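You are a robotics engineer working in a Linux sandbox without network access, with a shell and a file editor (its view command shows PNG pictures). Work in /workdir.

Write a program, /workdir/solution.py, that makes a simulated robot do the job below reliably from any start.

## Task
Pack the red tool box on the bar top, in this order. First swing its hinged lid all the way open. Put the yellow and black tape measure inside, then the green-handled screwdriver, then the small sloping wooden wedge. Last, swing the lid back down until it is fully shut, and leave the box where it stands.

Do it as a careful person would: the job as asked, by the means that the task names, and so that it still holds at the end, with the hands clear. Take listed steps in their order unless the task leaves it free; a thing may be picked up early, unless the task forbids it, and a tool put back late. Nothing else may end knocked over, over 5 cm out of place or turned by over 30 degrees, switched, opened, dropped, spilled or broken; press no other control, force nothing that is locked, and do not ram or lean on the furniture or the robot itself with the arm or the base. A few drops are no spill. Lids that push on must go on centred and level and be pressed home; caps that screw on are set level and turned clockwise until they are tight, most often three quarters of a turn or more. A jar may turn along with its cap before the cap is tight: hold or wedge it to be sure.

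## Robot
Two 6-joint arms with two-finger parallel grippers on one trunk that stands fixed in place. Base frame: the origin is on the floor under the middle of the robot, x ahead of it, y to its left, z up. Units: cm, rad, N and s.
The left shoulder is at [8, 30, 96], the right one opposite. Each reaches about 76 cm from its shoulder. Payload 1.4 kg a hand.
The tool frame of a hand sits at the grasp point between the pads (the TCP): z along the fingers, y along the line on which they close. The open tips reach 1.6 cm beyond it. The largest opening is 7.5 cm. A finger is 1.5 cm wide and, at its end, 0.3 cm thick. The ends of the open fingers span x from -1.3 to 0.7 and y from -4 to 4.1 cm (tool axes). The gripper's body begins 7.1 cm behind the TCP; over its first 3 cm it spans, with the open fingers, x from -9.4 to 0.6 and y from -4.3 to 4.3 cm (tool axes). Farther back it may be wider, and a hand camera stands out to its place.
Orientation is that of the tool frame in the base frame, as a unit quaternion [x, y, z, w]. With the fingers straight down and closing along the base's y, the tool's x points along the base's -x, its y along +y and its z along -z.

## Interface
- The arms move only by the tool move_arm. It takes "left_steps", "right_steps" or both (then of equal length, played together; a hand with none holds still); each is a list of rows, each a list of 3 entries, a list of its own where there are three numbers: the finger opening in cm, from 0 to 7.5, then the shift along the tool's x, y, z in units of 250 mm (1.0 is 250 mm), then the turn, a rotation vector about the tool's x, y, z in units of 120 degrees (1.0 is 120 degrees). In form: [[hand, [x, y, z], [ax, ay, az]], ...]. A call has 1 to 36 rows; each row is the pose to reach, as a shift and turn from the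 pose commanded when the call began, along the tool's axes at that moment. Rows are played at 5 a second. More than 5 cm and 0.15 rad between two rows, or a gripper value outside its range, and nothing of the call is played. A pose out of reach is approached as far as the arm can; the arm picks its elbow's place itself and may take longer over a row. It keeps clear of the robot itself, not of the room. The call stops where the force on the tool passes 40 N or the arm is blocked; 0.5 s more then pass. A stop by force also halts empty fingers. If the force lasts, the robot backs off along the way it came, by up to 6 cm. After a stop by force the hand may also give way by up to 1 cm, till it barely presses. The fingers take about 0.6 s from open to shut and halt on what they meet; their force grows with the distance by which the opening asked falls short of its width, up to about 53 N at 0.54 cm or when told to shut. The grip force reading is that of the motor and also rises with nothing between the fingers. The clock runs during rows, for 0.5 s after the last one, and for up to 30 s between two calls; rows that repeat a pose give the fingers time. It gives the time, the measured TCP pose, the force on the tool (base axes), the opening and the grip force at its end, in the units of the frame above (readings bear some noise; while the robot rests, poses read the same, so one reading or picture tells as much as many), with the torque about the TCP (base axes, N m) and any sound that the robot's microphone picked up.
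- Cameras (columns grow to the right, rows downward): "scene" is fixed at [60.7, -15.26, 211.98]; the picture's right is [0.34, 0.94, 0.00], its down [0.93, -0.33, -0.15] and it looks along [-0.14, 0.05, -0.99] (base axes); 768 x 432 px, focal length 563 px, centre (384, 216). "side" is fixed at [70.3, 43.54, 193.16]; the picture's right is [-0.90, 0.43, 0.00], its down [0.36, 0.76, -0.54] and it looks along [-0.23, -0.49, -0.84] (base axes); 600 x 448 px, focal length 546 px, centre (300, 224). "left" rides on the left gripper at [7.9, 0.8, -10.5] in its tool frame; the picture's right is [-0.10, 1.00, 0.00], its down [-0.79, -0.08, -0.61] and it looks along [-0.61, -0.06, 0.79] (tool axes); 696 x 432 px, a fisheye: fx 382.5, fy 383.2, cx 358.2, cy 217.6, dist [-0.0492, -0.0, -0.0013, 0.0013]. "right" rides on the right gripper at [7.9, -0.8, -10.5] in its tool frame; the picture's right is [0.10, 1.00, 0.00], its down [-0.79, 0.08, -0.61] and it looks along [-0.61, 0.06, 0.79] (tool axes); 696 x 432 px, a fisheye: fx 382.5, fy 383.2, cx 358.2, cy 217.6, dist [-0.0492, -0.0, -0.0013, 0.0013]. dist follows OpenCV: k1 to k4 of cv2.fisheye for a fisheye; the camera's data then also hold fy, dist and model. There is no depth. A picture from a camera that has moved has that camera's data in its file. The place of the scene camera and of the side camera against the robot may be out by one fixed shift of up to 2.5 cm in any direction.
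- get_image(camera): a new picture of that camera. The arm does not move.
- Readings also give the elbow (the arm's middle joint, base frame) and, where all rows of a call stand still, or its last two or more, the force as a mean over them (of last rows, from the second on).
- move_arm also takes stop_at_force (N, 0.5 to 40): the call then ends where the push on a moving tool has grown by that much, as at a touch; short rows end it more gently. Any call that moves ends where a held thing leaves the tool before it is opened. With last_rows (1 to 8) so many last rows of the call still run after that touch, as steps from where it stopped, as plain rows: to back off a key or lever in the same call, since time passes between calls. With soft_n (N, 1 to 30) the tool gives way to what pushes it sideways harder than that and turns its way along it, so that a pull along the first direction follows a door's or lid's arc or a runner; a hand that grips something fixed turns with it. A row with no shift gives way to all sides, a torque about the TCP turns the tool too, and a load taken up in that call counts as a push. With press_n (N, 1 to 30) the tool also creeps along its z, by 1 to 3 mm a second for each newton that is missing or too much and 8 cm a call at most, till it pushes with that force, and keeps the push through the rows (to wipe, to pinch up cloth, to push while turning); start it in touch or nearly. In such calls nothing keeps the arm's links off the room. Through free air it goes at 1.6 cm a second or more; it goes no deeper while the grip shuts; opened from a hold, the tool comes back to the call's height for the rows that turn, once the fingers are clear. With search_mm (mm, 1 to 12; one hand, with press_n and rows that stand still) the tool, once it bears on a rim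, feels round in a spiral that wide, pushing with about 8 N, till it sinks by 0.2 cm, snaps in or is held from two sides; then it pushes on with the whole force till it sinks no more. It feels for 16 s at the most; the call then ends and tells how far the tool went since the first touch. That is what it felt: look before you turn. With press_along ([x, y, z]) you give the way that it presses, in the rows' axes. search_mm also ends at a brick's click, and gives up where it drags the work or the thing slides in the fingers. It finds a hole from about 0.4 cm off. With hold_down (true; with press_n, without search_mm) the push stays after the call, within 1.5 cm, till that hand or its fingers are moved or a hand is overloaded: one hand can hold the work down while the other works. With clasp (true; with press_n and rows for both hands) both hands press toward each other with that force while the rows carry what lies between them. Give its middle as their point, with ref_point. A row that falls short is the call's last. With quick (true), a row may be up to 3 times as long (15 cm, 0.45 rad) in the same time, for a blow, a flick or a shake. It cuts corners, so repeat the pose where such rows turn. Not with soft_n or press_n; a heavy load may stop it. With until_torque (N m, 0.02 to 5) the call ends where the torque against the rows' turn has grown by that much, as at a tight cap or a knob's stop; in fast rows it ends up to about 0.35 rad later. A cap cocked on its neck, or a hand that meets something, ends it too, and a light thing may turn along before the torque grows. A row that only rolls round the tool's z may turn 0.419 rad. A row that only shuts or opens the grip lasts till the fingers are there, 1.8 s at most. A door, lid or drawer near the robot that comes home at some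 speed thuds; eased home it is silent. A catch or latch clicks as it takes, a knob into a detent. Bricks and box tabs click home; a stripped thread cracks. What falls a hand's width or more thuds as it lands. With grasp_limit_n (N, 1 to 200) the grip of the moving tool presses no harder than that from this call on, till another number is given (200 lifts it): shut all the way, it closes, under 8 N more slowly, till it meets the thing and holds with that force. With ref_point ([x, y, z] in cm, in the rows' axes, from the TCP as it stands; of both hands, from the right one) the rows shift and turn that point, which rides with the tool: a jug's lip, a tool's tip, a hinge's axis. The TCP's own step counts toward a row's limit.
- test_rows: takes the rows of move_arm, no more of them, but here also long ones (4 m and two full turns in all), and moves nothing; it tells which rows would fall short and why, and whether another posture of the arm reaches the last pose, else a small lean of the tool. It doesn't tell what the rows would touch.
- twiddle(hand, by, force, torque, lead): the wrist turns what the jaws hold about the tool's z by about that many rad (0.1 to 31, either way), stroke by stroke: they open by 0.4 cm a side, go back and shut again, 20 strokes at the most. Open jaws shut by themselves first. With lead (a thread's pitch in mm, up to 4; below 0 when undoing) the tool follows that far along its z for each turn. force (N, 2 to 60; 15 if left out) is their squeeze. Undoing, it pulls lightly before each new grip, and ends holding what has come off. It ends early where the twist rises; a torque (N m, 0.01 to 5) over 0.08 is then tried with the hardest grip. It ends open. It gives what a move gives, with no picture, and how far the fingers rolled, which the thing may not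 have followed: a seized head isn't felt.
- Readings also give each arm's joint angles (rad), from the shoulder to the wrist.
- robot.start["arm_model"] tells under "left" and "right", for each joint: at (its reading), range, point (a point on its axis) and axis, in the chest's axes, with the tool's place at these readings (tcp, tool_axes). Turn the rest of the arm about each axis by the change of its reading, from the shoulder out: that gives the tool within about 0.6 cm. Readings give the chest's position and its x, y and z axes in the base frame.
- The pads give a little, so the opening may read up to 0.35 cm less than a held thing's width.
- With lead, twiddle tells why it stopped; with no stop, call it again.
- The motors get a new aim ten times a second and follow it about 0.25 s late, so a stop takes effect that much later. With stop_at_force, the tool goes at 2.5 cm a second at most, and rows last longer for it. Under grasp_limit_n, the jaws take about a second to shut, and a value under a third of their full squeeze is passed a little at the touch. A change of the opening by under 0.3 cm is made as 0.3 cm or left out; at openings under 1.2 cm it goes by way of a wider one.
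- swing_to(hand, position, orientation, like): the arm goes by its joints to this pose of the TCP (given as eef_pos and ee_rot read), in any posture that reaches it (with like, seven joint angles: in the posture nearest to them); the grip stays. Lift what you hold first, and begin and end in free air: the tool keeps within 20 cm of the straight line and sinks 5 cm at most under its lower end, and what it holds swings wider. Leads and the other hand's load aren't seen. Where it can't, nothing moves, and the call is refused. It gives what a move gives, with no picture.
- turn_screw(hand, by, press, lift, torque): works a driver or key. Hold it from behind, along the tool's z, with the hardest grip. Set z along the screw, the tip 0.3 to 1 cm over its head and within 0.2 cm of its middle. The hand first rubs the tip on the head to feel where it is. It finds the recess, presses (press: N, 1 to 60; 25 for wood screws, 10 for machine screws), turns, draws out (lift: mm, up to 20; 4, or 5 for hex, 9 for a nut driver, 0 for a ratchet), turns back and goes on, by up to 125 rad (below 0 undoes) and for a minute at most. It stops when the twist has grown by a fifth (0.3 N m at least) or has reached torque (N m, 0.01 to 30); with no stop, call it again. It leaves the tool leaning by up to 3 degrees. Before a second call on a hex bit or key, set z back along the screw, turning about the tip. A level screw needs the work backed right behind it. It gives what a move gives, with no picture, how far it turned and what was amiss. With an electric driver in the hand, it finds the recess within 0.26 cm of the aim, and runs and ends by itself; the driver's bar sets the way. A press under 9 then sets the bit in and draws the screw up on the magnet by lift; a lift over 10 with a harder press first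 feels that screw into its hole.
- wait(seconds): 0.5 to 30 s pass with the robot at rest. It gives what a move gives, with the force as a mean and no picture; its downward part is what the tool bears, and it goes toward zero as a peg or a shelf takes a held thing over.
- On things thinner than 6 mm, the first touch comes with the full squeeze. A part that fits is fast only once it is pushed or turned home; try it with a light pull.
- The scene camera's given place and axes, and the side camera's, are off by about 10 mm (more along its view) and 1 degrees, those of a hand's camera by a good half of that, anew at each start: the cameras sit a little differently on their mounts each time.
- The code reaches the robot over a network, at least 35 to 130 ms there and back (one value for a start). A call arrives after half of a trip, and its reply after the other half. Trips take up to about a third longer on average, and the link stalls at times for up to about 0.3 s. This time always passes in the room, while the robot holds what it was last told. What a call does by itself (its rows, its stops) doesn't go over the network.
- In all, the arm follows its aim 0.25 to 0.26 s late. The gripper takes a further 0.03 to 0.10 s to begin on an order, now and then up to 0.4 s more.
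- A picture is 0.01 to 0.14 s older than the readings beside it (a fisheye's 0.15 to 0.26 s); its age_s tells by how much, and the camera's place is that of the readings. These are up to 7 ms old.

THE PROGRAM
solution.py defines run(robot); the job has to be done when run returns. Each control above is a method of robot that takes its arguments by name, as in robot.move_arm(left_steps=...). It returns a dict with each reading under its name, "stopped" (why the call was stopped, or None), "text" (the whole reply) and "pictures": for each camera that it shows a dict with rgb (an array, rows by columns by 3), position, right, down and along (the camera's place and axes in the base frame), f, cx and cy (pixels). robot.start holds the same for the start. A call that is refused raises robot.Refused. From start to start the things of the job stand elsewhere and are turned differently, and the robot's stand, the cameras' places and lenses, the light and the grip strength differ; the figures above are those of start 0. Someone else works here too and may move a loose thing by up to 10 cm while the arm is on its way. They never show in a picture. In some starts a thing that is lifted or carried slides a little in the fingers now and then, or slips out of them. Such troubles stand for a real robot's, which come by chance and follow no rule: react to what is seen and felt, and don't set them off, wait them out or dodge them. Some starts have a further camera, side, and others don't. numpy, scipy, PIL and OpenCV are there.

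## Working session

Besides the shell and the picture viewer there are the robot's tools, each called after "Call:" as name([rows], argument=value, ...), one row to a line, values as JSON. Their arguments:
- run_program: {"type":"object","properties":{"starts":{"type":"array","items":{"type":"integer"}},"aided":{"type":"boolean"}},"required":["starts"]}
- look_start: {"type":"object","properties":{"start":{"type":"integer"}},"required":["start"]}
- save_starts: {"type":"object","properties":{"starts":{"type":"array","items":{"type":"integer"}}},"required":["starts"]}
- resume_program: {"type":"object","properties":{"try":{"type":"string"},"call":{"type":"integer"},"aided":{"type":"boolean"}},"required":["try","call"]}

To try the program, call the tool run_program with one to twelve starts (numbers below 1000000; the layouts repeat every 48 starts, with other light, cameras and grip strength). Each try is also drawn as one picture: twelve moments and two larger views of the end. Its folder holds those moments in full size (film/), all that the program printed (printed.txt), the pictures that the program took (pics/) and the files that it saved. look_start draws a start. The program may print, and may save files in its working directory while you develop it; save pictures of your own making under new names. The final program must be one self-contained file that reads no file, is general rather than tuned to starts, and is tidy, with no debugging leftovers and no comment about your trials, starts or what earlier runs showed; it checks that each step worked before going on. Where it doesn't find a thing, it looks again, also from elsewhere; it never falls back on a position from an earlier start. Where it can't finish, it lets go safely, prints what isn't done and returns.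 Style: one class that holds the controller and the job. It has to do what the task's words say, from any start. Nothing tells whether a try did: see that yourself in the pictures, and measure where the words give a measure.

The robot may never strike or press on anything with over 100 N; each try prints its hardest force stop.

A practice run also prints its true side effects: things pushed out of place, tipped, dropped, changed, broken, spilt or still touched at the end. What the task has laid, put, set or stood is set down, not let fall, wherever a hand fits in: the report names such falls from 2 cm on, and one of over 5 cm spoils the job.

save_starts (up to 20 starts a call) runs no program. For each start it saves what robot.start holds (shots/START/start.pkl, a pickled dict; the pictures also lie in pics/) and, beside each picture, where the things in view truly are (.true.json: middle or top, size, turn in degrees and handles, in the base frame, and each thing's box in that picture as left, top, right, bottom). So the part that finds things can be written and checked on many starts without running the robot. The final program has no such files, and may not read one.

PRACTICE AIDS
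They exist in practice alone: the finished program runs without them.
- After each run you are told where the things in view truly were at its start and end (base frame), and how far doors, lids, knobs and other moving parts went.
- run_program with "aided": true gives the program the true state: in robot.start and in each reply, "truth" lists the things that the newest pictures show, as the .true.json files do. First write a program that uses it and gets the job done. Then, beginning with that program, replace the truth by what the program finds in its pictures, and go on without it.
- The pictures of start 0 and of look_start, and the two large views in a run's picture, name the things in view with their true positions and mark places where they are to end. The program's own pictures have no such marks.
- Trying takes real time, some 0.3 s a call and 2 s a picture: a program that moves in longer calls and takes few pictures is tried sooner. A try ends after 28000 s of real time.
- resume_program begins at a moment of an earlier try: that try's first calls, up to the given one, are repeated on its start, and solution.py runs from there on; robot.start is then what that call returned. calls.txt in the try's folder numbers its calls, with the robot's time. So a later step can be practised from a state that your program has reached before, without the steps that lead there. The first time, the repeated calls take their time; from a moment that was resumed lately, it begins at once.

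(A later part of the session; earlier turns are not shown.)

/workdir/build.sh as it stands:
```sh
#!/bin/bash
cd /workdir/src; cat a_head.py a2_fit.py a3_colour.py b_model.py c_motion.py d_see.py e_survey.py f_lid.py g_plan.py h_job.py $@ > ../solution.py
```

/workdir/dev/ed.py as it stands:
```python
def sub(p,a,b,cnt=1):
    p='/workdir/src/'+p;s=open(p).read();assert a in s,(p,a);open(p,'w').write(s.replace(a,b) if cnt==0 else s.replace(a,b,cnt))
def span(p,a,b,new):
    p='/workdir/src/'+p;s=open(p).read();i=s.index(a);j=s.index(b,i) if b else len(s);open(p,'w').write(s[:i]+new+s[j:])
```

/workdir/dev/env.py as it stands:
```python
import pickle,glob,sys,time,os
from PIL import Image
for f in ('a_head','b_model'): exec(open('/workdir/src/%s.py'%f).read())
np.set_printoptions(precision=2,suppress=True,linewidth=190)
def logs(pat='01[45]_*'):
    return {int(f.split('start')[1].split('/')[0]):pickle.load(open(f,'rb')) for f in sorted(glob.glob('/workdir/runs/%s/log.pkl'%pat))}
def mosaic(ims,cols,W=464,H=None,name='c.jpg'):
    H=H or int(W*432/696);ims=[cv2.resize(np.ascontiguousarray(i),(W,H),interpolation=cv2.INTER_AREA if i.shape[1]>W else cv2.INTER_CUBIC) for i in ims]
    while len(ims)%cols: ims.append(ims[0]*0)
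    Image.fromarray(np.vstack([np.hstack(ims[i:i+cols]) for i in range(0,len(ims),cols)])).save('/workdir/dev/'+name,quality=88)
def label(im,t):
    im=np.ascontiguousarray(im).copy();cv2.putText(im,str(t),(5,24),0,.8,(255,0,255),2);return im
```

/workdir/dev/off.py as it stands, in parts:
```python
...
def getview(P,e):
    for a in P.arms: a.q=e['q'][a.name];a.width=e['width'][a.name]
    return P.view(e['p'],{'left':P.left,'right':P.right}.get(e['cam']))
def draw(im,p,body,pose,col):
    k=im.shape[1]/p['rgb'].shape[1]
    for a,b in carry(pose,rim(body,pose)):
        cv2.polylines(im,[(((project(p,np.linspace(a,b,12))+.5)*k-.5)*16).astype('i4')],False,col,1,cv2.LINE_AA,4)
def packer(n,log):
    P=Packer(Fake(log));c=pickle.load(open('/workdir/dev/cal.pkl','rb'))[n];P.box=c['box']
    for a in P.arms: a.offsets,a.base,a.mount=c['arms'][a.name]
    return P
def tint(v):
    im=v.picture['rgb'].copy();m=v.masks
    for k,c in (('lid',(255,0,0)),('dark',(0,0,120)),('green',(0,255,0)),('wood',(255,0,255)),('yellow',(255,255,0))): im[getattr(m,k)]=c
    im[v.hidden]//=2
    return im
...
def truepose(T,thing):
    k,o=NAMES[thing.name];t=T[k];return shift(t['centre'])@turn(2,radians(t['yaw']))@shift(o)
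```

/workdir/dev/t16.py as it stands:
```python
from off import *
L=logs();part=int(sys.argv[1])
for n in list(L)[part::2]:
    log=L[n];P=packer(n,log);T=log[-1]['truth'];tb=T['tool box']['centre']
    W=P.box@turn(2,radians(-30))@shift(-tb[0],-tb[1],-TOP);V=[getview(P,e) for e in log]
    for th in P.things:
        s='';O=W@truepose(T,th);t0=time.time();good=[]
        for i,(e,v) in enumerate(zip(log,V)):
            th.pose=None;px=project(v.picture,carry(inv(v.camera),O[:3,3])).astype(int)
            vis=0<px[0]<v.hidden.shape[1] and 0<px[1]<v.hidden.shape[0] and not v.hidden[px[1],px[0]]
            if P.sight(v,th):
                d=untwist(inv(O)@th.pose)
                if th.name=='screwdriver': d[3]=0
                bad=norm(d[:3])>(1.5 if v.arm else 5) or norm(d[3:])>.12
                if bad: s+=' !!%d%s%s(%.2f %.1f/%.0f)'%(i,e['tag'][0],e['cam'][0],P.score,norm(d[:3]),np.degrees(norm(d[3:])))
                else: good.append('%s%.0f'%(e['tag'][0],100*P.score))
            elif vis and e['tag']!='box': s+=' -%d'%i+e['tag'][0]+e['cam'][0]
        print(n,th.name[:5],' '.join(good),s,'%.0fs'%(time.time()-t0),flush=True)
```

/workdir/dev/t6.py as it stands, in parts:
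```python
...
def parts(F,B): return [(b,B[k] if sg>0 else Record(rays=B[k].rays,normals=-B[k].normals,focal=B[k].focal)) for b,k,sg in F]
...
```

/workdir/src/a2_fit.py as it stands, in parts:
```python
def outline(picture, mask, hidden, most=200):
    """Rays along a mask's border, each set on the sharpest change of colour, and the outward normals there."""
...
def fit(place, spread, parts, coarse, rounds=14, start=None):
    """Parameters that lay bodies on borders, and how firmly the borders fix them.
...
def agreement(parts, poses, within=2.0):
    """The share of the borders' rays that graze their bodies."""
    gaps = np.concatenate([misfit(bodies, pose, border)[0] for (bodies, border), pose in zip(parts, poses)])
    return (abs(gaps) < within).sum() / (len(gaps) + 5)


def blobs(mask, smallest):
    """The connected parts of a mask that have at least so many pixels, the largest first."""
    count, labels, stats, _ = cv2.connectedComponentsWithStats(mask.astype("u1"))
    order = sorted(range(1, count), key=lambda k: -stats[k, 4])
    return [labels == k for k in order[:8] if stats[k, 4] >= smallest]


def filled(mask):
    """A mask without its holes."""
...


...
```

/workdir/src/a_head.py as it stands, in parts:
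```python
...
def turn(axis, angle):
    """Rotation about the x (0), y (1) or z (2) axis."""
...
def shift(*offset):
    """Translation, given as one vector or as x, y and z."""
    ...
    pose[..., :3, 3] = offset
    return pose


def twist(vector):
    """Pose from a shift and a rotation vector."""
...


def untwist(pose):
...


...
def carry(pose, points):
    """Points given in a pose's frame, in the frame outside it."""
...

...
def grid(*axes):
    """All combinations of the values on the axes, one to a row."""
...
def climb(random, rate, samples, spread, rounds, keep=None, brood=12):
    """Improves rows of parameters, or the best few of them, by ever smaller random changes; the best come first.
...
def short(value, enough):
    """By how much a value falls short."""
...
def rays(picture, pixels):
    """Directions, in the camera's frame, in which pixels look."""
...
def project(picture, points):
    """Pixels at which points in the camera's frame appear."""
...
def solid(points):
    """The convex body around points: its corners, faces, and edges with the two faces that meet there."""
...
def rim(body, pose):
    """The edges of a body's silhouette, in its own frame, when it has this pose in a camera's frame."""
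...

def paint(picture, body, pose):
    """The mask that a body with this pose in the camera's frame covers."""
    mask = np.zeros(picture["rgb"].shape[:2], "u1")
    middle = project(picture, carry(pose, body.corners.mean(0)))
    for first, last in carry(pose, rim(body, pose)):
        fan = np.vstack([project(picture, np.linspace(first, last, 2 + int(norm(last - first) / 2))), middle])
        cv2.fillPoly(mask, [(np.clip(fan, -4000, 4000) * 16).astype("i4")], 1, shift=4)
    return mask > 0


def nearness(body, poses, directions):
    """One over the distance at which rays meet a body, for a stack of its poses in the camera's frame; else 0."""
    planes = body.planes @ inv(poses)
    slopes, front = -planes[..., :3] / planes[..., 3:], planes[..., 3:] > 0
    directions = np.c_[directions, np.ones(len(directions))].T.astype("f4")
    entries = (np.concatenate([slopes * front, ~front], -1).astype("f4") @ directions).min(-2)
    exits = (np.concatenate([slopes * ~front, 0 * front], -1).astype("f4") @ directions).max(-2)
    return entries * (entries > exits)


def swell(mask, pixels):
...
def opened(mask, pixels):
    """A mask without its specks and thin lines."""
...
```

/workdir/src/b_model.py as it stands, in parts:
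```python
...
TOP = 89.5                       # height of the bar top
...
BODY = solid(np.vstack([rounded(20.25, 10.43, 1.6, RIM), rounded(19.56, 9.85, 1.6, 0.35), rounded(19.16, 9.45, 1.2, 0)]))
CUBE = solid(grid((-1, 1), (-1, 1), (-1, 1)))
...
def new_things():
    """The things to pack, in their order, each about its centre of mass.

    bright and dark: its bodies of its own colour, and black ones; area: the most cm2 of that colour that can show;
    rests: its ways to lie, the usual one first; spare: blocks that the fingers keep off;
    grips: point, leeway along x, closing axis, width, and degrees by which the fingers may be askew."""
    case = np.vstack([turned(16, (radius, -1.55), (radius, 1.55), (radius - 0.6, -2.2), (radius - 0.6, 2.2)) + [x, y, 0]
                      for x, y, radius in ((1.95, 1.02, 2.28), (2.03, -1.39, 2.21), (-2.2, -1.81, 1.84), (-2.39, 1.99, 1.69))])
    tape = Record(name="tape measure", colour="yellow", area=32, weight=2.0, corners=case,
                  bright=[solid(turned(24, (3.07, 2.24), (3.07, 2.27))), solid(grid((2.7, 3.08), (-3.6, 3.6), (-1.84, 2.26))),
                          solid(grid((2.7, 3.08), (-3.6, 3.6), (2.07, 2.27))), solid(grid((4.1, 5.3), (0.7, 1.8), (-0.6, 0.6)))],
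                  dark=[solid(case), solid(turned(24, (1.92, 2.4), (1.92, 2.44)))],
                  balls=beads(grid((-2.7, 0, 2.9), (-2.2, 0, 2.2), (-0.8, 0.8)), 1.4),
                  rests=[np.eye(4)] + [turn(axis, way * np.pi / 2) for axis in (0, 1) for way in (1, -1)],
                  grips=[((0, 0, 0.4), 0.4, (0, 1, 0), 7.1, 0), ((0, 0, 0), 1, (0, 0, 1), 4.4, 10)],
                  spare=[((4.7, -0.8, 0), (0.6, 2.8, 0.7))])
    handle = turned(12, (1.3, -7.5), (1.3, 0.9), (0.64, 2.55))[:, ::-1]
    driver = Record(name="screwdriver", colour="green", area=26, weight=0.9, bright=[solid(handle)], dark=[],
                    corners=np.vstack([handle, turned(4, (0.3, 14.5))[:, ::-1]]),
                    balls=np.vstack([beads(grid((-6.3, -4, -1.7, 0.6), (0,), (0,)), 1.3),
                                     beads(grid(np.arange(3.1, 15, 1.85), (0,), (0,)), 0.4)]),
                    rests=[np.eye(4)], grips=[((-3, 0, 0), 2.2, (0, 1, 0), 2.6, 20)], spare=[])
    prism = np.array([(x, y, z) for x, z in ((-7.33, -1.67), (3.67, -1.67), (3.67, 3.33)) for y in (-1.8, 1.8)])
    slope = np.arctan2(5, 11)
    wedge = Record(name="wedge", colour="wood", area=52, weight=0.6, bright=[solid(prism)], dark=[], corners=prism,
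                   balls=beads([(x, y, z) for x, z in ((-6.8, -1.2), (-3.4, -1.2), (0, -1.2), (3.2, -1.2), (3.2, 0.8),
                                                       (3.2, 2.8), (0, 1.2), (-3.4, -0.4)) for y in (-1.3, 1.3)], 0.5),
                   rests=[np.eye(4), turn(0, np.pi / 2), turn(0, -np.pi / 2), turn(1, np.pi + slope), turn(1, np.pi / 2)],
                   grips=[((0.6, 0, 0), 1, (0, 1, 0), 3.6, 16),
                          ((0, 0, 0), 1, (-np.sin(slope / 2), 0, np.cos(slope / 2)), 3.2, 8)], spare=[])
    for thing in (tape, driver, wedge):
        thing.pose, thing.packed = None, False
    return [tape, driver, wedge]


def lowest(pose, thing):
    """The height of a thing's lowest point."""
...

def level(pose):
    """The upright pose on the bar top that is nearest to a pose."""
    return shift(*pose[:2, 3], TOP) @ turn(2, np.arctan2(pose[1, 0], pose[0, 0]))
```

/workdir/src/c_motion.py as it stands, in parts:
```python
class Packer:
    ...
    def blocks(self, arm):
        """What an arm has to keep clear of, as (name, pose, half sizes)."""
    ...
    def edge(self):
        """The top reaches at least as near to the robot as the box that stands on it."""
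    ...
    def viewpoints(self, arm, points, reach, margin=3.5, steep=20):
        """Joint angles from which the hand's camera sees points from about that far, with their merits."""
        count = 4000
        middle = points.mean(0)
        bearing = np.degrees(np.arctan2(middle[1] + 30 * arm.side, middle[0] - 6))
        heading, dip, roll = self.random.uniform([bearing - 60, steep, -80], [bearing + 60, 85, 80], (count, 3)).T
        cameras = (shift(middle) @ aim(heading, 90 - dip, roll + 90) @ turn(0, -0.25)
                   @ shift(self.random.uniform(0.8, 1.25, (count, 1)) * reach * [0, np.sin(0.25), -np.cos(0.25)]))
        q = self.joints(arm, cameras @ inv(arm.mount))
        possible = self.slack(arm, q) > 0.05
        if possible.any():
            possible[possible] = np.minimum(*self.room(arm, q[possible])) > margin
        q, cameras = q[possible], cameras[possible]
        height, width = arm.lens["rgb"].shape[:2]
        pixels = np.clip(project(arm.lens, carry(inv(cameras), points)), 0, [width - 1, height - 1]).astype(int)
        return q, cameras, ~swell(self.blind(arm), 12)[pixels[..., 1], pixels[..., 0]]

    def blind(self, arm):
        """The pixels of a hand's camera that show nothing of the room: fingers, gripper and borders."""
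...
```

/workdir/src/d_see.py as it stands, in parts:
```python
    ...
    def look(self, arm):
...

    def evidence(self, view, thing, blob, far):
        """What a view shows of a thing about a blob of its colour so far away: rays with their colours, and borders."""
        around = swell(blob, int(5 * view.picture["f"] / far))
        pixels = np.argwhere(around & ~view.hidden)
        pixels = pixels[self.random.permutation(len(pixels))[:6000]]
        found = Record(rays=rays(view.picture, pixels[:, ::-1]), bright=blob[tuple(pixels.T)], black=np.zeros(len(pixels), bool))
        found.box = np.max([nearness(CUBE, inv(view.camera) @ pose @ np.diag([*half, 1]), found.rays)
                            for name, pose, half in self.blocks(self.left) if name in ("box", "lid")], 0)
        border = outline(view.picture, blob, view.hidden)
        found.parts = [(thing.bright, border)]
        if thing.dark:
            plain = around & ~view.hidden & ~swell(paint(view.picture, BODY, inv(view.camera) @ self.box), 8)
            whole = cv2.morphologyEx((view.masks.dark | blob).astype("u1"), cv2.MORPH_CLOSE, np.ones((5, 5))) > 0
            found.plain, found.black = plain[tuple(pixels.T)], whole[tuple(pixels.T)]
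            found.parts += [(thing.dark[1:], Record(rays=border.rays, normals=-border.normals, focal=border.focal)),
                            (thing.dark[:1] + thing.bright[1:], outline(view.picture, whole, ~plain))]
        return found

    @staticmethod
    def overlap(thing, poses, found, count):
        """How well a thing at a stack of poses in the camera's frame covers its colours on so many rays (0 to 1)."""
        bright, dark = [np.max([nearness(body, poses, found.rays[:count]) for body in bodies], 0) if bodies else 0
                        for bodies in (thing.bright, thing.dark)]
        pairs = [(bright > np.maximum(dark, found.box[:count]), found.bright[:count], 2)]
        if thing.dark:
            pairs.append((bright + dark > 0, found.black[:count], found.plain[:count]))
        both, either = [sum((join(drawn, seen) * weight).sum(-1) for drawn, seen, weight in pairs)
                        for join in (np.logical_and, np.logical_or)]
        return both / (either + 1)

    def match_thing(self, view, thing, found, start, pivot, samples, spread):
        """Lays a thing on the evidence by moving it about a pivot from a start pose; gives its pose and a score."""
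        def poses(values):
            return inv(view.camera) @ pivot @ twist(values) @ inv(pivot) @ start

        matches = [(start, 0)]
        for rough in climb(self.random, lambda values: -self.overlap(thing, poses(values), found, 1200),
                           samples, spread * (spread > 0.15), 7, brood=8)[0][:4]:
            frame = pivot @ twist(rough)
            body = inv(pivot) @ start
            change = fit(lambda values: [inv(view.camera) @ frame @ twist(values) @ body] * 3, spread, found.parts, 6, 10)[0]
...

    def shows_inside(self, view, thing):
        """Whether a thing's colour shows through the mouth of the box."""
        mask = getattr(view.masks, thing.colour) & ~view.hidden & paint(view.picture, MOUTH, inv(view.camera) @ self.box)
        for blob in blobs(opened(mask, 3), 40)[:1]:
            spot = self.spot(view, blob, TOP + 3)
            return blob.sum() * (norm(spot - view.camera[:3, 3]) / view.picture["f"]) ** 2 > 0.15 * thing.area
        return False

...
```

View /workdir/dev/c.jpg

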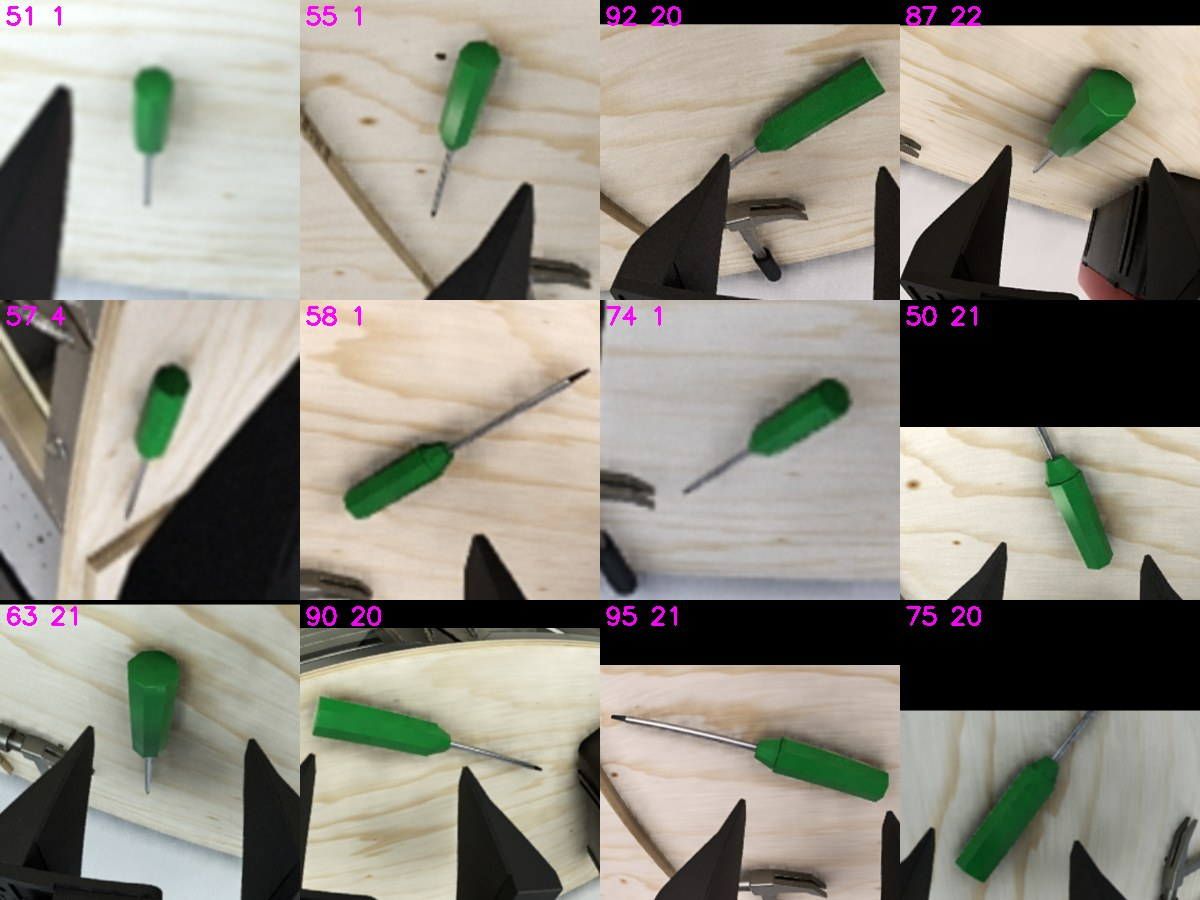

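```bash
cd /workdir/dev; python - <<'EOF'
from ed import *
sub('b_model.py','colour="yellow", area=32,','colour="yellow", area=32, pass_mark=0.7,')
sub('b_model.py','colour="green", area=26,','colour="green", area=26, pass_mark=0.8,')
sub('b_model.py','colour="wood", area=52,','colour="wood", area=52, pass_mark=0.82,')
sub('b_model.py','''    for thing in (tape, driver, wedge):
        thing.pose, thing.packed = None, False
''','''    for thing in (tape, driver, wedge):
        thing.pose, thing.packed, thing.spike = None, False, None
    driver.spike = grid(np.linspace(3.5, 13, 12), (0,), (0,))
''')
span('d_see.py','    def evidence','    def shows_inside','''    def evidence(self, view, thing, blob, far):
        """What a view shows of a thing about a blob of its colour so far away: rays with their colours, and borders."""
        around = swell(blob, int(5 * view.picture["f"] / far)) & ~view.hidden
        pixels = self.random.permutation(np.argwhere(around))[:6000]
        border = outline(view.picture, blob, view.hidden)
        found = Record(rays=rays(view.picture, pixels[:, ::-1]), bright=blob[tuple(pixels.T)], parts=[(thing.bright, border)])
        found.box = np.max([nearness(CUBE, inv(view.camera) @ pose @ np.diag([*half, 1]), found.rays)
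                            for name, pose, half in self.blocks(self.left) if name in ("box", "lid")], 0)
        lines = cv2.morphologyEx(view.picture["rgb"][..., 0], cv2.MORPH_BLACKHAT, np.ones((15, 15))) > 35
        found.lines = np.where(view.hidden | swell(blob, 3), 0, swell(lines, 2) - 0.5)
        if thing.dark:
            around &= ~swell(paint(view.picture, BODY, inv(view.camera) @ self.box), 8)
            whole = ~swell(~swell(view.masks.dark & ~view.hidden | blob, 2), 2)
            whole = np.any([blob] + [part for part in blobs(whole & swell(around, 4), 80) if (part & blob).any()], 0)
            found.plain, found.whole = around[tuple(pixels.T)], whole[tuple(pixels.T)]
            found.parts += [(thing.dark[1:], Record(rays=border.rays, normals=-border.normals, focal=border.focal)),
                            (thing.dark[:1] + thing.bright[1:], outline(view.picture, whole, swell(~around, 2)))]
        return found

    @staticmethod
    def overlap(thing, poses, found, count=None):
        """How well a thing at a stack of poses in the camera's frame covers its colours on so many rays (0 to 1)."""
        bright, dark = [np.max([nearness(body, poses, found.rays[:count]) for body in bodies], 0) if bodies else 0
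                        for bodies in (thing.bright, thing.dark)]
        pairs = [(bright > np.maximum(dark, found.box[:count]), found.bright[:count], 2)]
        if thing.dark:
            pairs.append((bright + dark > 0, found.whole[:count], found.plain[:count]))
        both, either = [sum((join(drawn, seen) * weight).sum(-1) for drawn, seen, weight in pairs)
                        for join in (np.logical_and, np.logical_or)]
        return both / (either + 1)

    def match_thing(self, view, thing, found, pivot, body, samples, spread):
        """Lays a thing on the evidence by moving the pivot in which it has a pose; gives its pose and a score."""
        matches = []
        pivot = inv(view.camera) @ pivot
        for rough in climb(self.random, lambda values: -self.overlap(thing, pivot @ twist(values) @ body, found, 800),
                           samples, spread * (spread > 0.15), 9, brood=7)[0][:6]:
            frame = pivot @ twist(rough)
            pose = frame @ twist(fit(lambda values: [frame @ twist(values) @ body] * 3, spread, found.parts, 7, 9)[0]) @ body
            shown = paint(view.picture, thing.bright[0], pose, 100)
            shown = (shown[100:-100, 100:-100] & ~view.hidden).sum() / (shown.sum() + 1)
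            score = 0.7 * self.overlap(thing, pose, found) + 0.3 * agreement(found.parts[-1:], [pose], 1.5)
            if thing.spike is not None:
                score += 0.2 * sample(found.lines, project(view.picture, carry(pose, thing.spike))).mean()
            matches.append((view.camera @ pose, score - 0.4 * short(shown, 0.9)))
        return max(matches, key=lambda match: match[1])

    def sight(self, view, thing):
        """Corrects the pose of a thing at rest by a view; tells whether it showed.  What is expected passes sooner."""
        mask = getattr(view.masks, thing.colour) & ~view.hidden
        mask = mask if thing.dark else filled(opened(mask, 3))
        middle = thing.bright[0].corners.mean(0)
        best, result = thing.pass_mark, None
        for rest in thing.rests:
            for blob in blobs(swell(mask, 5 if thing.dark else 1), 80):
                spot = self.spot(view, blob & mask, TOP + carry(rest, middle)[2] - lowest(rest, thing))
                far = norm(spot - view.camera[:3, 3])
                if (0.1 < (blob & mask).sum() * (far / view.picture["f"]) ** 2 / thing.area < 1.7
                        and self.edge() - 5 < spot[0] < 100 and abs(spot[1]) < 90):
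                    pose, score = self.match_thing(view, thing, self.evidence(view, thing, blob & mask, far), shift(spot),
                                                   rest @ shift(-middle), np.outer(np.arange(12) * np.pi / 6, np.eye(6)[5]),
                                                   np.array([1.5, 1.5, 0.5, 0.012, 0.012, 0.3]))
                    score -= 0.1 * short(1.2, abs(lowest(pose, thing) - TOP)) + 0.05 * (rest is not thing.rests[0])
                    self.raw = score
                    score += 0.15 * (thing.pose is not None and apart(thing, thing.pose, pose) < 3)
                    if score > best:
                        best, result = score, pose
            if best > thing.pass_mark + 0.03:
                break
        self.score = best
        if result is not None:
            thing.pose = result
        return result is not None

    def sight_held(self, arm):
        """Corrects how the held thing sits in the fingers; tells whether it is still there."""
        thing, view, tool = arm.held, self.look(arm), self.tool(arm)
        near = swell(paint(view.picture, solid(thing.corners), inv(arm.mount) @ thing.in_hand), 45)
        blob = getattr(view.masks, thing.colour) & near & ~view.hidden
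        if blob.sum() > 200:
            pose, self.score = self.match_thing(view, thing, self.evidence(view, thing, blob, 14), tool, thing.in_hand,
                                                np.outer([0, -0.3, 0.3], np.eye(6)[4]), np.array([0.8, 0.14, 0.8, 0.1, 0.3, 0.1]))
            if self.score > thing.pass_mark - 0.2:
                thing.in_hand = inv(tool) @ pose
        return arm.width > 1

''')
span('a_head.py','def paint(','def nearness','''def paint(picture, body, pose, margin=0):
    """The mask that a body with this pose in the camera's frame covers, with so many more pixels on each side."""
    mask = np.zeros(np.add(picture["rgb"].shape[:2], 2 * margin), "u1")
    middle = project(picture, carry(pose, body.corners.mean(0)))
    for first, last in carry(pose, rim(body, pose)):
        fan = np.vstack([project(picture, np.linspace(first, last, 2 + int(norm(last - first) / 2))), middle]) + margin
        cv2.fillPoly(mask, [(np.clip(fan, -4000, 4000) * 16).astype("i4")], 1, shift=4)
    return mask > 0


def sample(image, pixels):
    """An image's values at pixels; beyond its border, those on the border."""
    pixels = np.clip(pixels.round(), 0, np.array(image.shape[::-1]) - 1).astype(int)
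    return image[pixels[..., 1], pixels[..., 0]]


''')
sub('b_model.py','def level(','''def apart(thing, first, second):
    """The farthest that a point of a thing goes from one pose to another."""
    return norm(carry(first, thing.corners) - carry(second, thing.corners), axis=1).max()


def level(''')
sub('c_motion.py','''        height, width = arm.lens["rgb"].shape[:2]
        pixels = np.clip(project(arm.lens, carry(inv(cameras), points)), 0, [width - 1, height - 1]).astype(int)
        return q, cameras, ~swell(self.blind(arm), 12)[pixels[..., 1], pixels[..., 0]]''','''        return q, cameras, ~sample(swell(self.blind(arm), 12), project(arm.lens, carry(inv(cameras), points)))''')
EOF
export OMP_NUM_THREADS=1; time (python t16.py 0 > o0.txt 2>&1 &  python t16.py 1 > o1.txt 2>&1; wait); sort -k2,2 -k1,1n o0.txt o1.txt
```

```text
50 screw p102 f103 f103 b95 b93 i95 c97 c85  -18il 1s
51 screw p101 f104 b102 i90 c97 c95  -0pl -3fs -18il 1s
55 screw p104 f104 f104 b102 i99 c97 c88  !!4bl(1.02 3.2/2) !!9bl(0.98 2.2/1) 2s
57 screw p104 f101 f93 b100 b98 b98 i104 c100 c108  !!14br(1.02 1.5/1) 2s
58 screw p104 f104 f103 b103 i102 c105 c94  -0pl !!4bl(1.00 4.3/2) !!5bl(0.99 4.3/1) !!9bl(0.95 2.1/1) 2s
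63 screw p103 f105 f101 i86 c96 c85  -0pl !!4bl(0.81 3.1/1) -18il 1s
74 screw p103 f100 f103 b101 i102 c95 c93  -0pl -18il 1s
75 screw p92 p106 f104 b83 i96 c94 c101  -2fs 1s
87 screw p94 p105 f91 f93 b100 b94 b104 b99 i88 c100 c98  2s
90 screw p105 b92 b95 i105 c104 c95  -0pl -2fs -3fs !!11br(1.06 1.9/2) 2s
92 screw p105 f101 f103 b93 b106 i87 c90 c107  -0pl 1s
95 screw p105 f102 b86 b96 b98 i92 c106 c103  -0pl -2fs -18il -19cl 1s
50 tape  p83 f78 f77 b71 i81 c82 c77  -1pr 12s
51 tape  p82 f85 f85 i79 c82  -1pr 12s
55 tape  f74 f84 b76 i72 c81  -0pl -1pr 15s
57 tape  p79 f72 b77 i88 c83 c80  -3fs !!12br(0.76 0.8/10) 16s
58 tape  p87 f78 f85 i74 c79 c79  !!10br(0.80 2.5/3) !!14br(0.82 3.2/2) 4s
63 tape  p76 f73 f77 b74 i77 c76  -1pr 21s
74 tape  p85 f77 f74 i78 c83  !!11br(0.70 1.9/1) 13s
75 tape  p79 f73 f73 b77 i82  -1pr -17cl -18il -19cl 23s
87 tape  f81 f78 b74 i77 c78  -19cl -20ir -22cr 19s
90 tape  p81 f74 b85 c79  !!2fs(0.79 5.8/3) -16il 18s
92 tape  f84 f81 b82 b75 i75 c74 i75  -19cl 19s
95 tape  f87 f87 b83 b77 i88 c89 c85  !!0pl(0.84 0.5/7) -20ir 10s
50 wedge p97 f88 f95 b94 b97 b89 i96 c87  9s
51 wedge p96 p95 f91 f94 b86 b90 i87 c84  -17cl 15s
55 wedge p96 f90 f94 b95 b84 i91 c85  -1pr 15s
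57 wedge p96 p96 f93 f94 b96 b95 b95 c96 i98 c98  14s
58 wedge p94 f91 f92 b83 i97 c97  23s
63 wedge p97 p93 f95 b84 b89 b94 i97 c98  !!2fs(0.84 1.3/179) 15s
74 wedge p96 p97 f91 f90 b91 b82 b97 c94 i96 c96  -16il 14s
75 wedge p96 p90 f86 b93 b96 b89 i90 c83  -2fs 13s
87 wedge p96 f91 f93 b93 b86 i94 c94  -17cl -20ir -22cr 16s
90 wedge p94 f90 b87 b86 i94 c92  !!2fs(0.88 5.5/1) 16s
92 wedge p97 f92 i94 c94  -2fs 21s
95 wedge p97 f93 f91 b94 b84 b87 i98 c95  -17cl -20ir 11s
real	3m24.594s
user	6m11.610s
sys	0m2.152s
```

```bash
cd /workdir/dev; cat > t19.py <<'EOF'
from off import *
L=logs();ims=[]
for n,i in [(55,0),(75,17),(75,19),(87,19),(90,16),(92,19),(95,0),(63,0)]:
    log=L[n];P=packer(n,log);T=log[-1]['truth'];tb=T['tool box']['centre'];th=P.things[0];th.pass_mark=.4;th.rests=th.rests[:1]
    W=P.box@turn(2,radians(-30))@shift(-tb[0],-tb[1],-TOP);O=W@truepose(T,th);v=getview(P,log[i])
    px=project(v.picture,carry(inv(v.camera),O[:3,3])).astype(int);r=int(v.picture['f']*8/norm(O[:3,3]-v.camera[:3,3]))
    ev=P.evidence;F=[]
    P.evidence=lambda *a:(F.append(ev(*a)),F[-1])[1]
    ok=P.sight(v,th);im=tint(v)
    if ok:
        pose=inv(v.camera)@th.pose;f=F[0]
        b,d=[np.max([nearness(x,pose,f.rays) for x in B],0) for B in (th.bright,th.dark)];y=b>d;w=(b+d>0)
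        print(n,i,'%.2f'%P.score,'yellow both %d drawn %d seen %d'%((y&f.bright).sum(),y.sum(),f.bright.sum()),'whole %d %d %d'%((w&f.whole&f.plain).sum(),(w&f.plain).sum(),(f.whole&f.plain).sum()),'agree %.2f'%agreement(f.parts[-1:],[pose],1.5),untwist(inv(O)@th.pose))
        for b in th.bright+th.dark: draw(im,v.picture,b,pose,(0,255,255))
    ims.append(label(cv2.resize(np.pad(im,((300,300),(300,300),(0,0)))[px[1]+300-r:px[1]+300+r,px[0]+300-r:px[0]+300+r],(300,300)),'%d %d %.2f'%(n,i,P.score)))
mosaic(ims,4,300,300)
EOF
OMP_NUM_THREADS=1 python t19.py
```

```text
55 0 0.64 yellow both 221 drawn 344 seen 468 whole 1333 1524 1360 agree 0.63 [ 0.45 -0.91  0.23 -0.   -0.01 -3.08]
75 17 0.77 yellow both 325 drawn 410 seen 408 whole 1541 1629 1582 agree 0.64 [-0.21 -0.17  0.33 -0.01  0.   -0.01]
75 19 0.45 yellow both 279 drawn 396 seen 388 whole 1315 1464 1463 agree 0.43 [-0.03 -0.16  0.23 -0.   -0.    0.  ]
87 19 0.65 yellow both 365 drawn 493 seen 535 whole 1398 1552 1488 agree 0.50 [-0.42 -0.51  0.18  0.    0.   -0.01]
90 16 0.79 yellow both 489 drawn 539 seen 618 whole 1840 1891 1908 agree 0.62 [-0.48 -0.4   0.54  0.    0.   -0.01]
92 19 0.68 yellow both 381 drawn 528 seen 542 whole 1562 1682 1722 agree 0.59 [ 0.42 -0.03  0.44 -0.   -0.   -0.03]
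95 0 0.84 yellow both 385 drawn 423 seen 564 whole 1660 1736 1678 agree 0.89 [-0.39  0.26 -0.07 -0.    0.   -0.13]
63 0 0.76 yellow both 286 drawn 330 seen 500 whole 1285 1377 1287 agree 0.77 [ 0.04 -0.2  -0.14 -0.    0.   -0.01]
```

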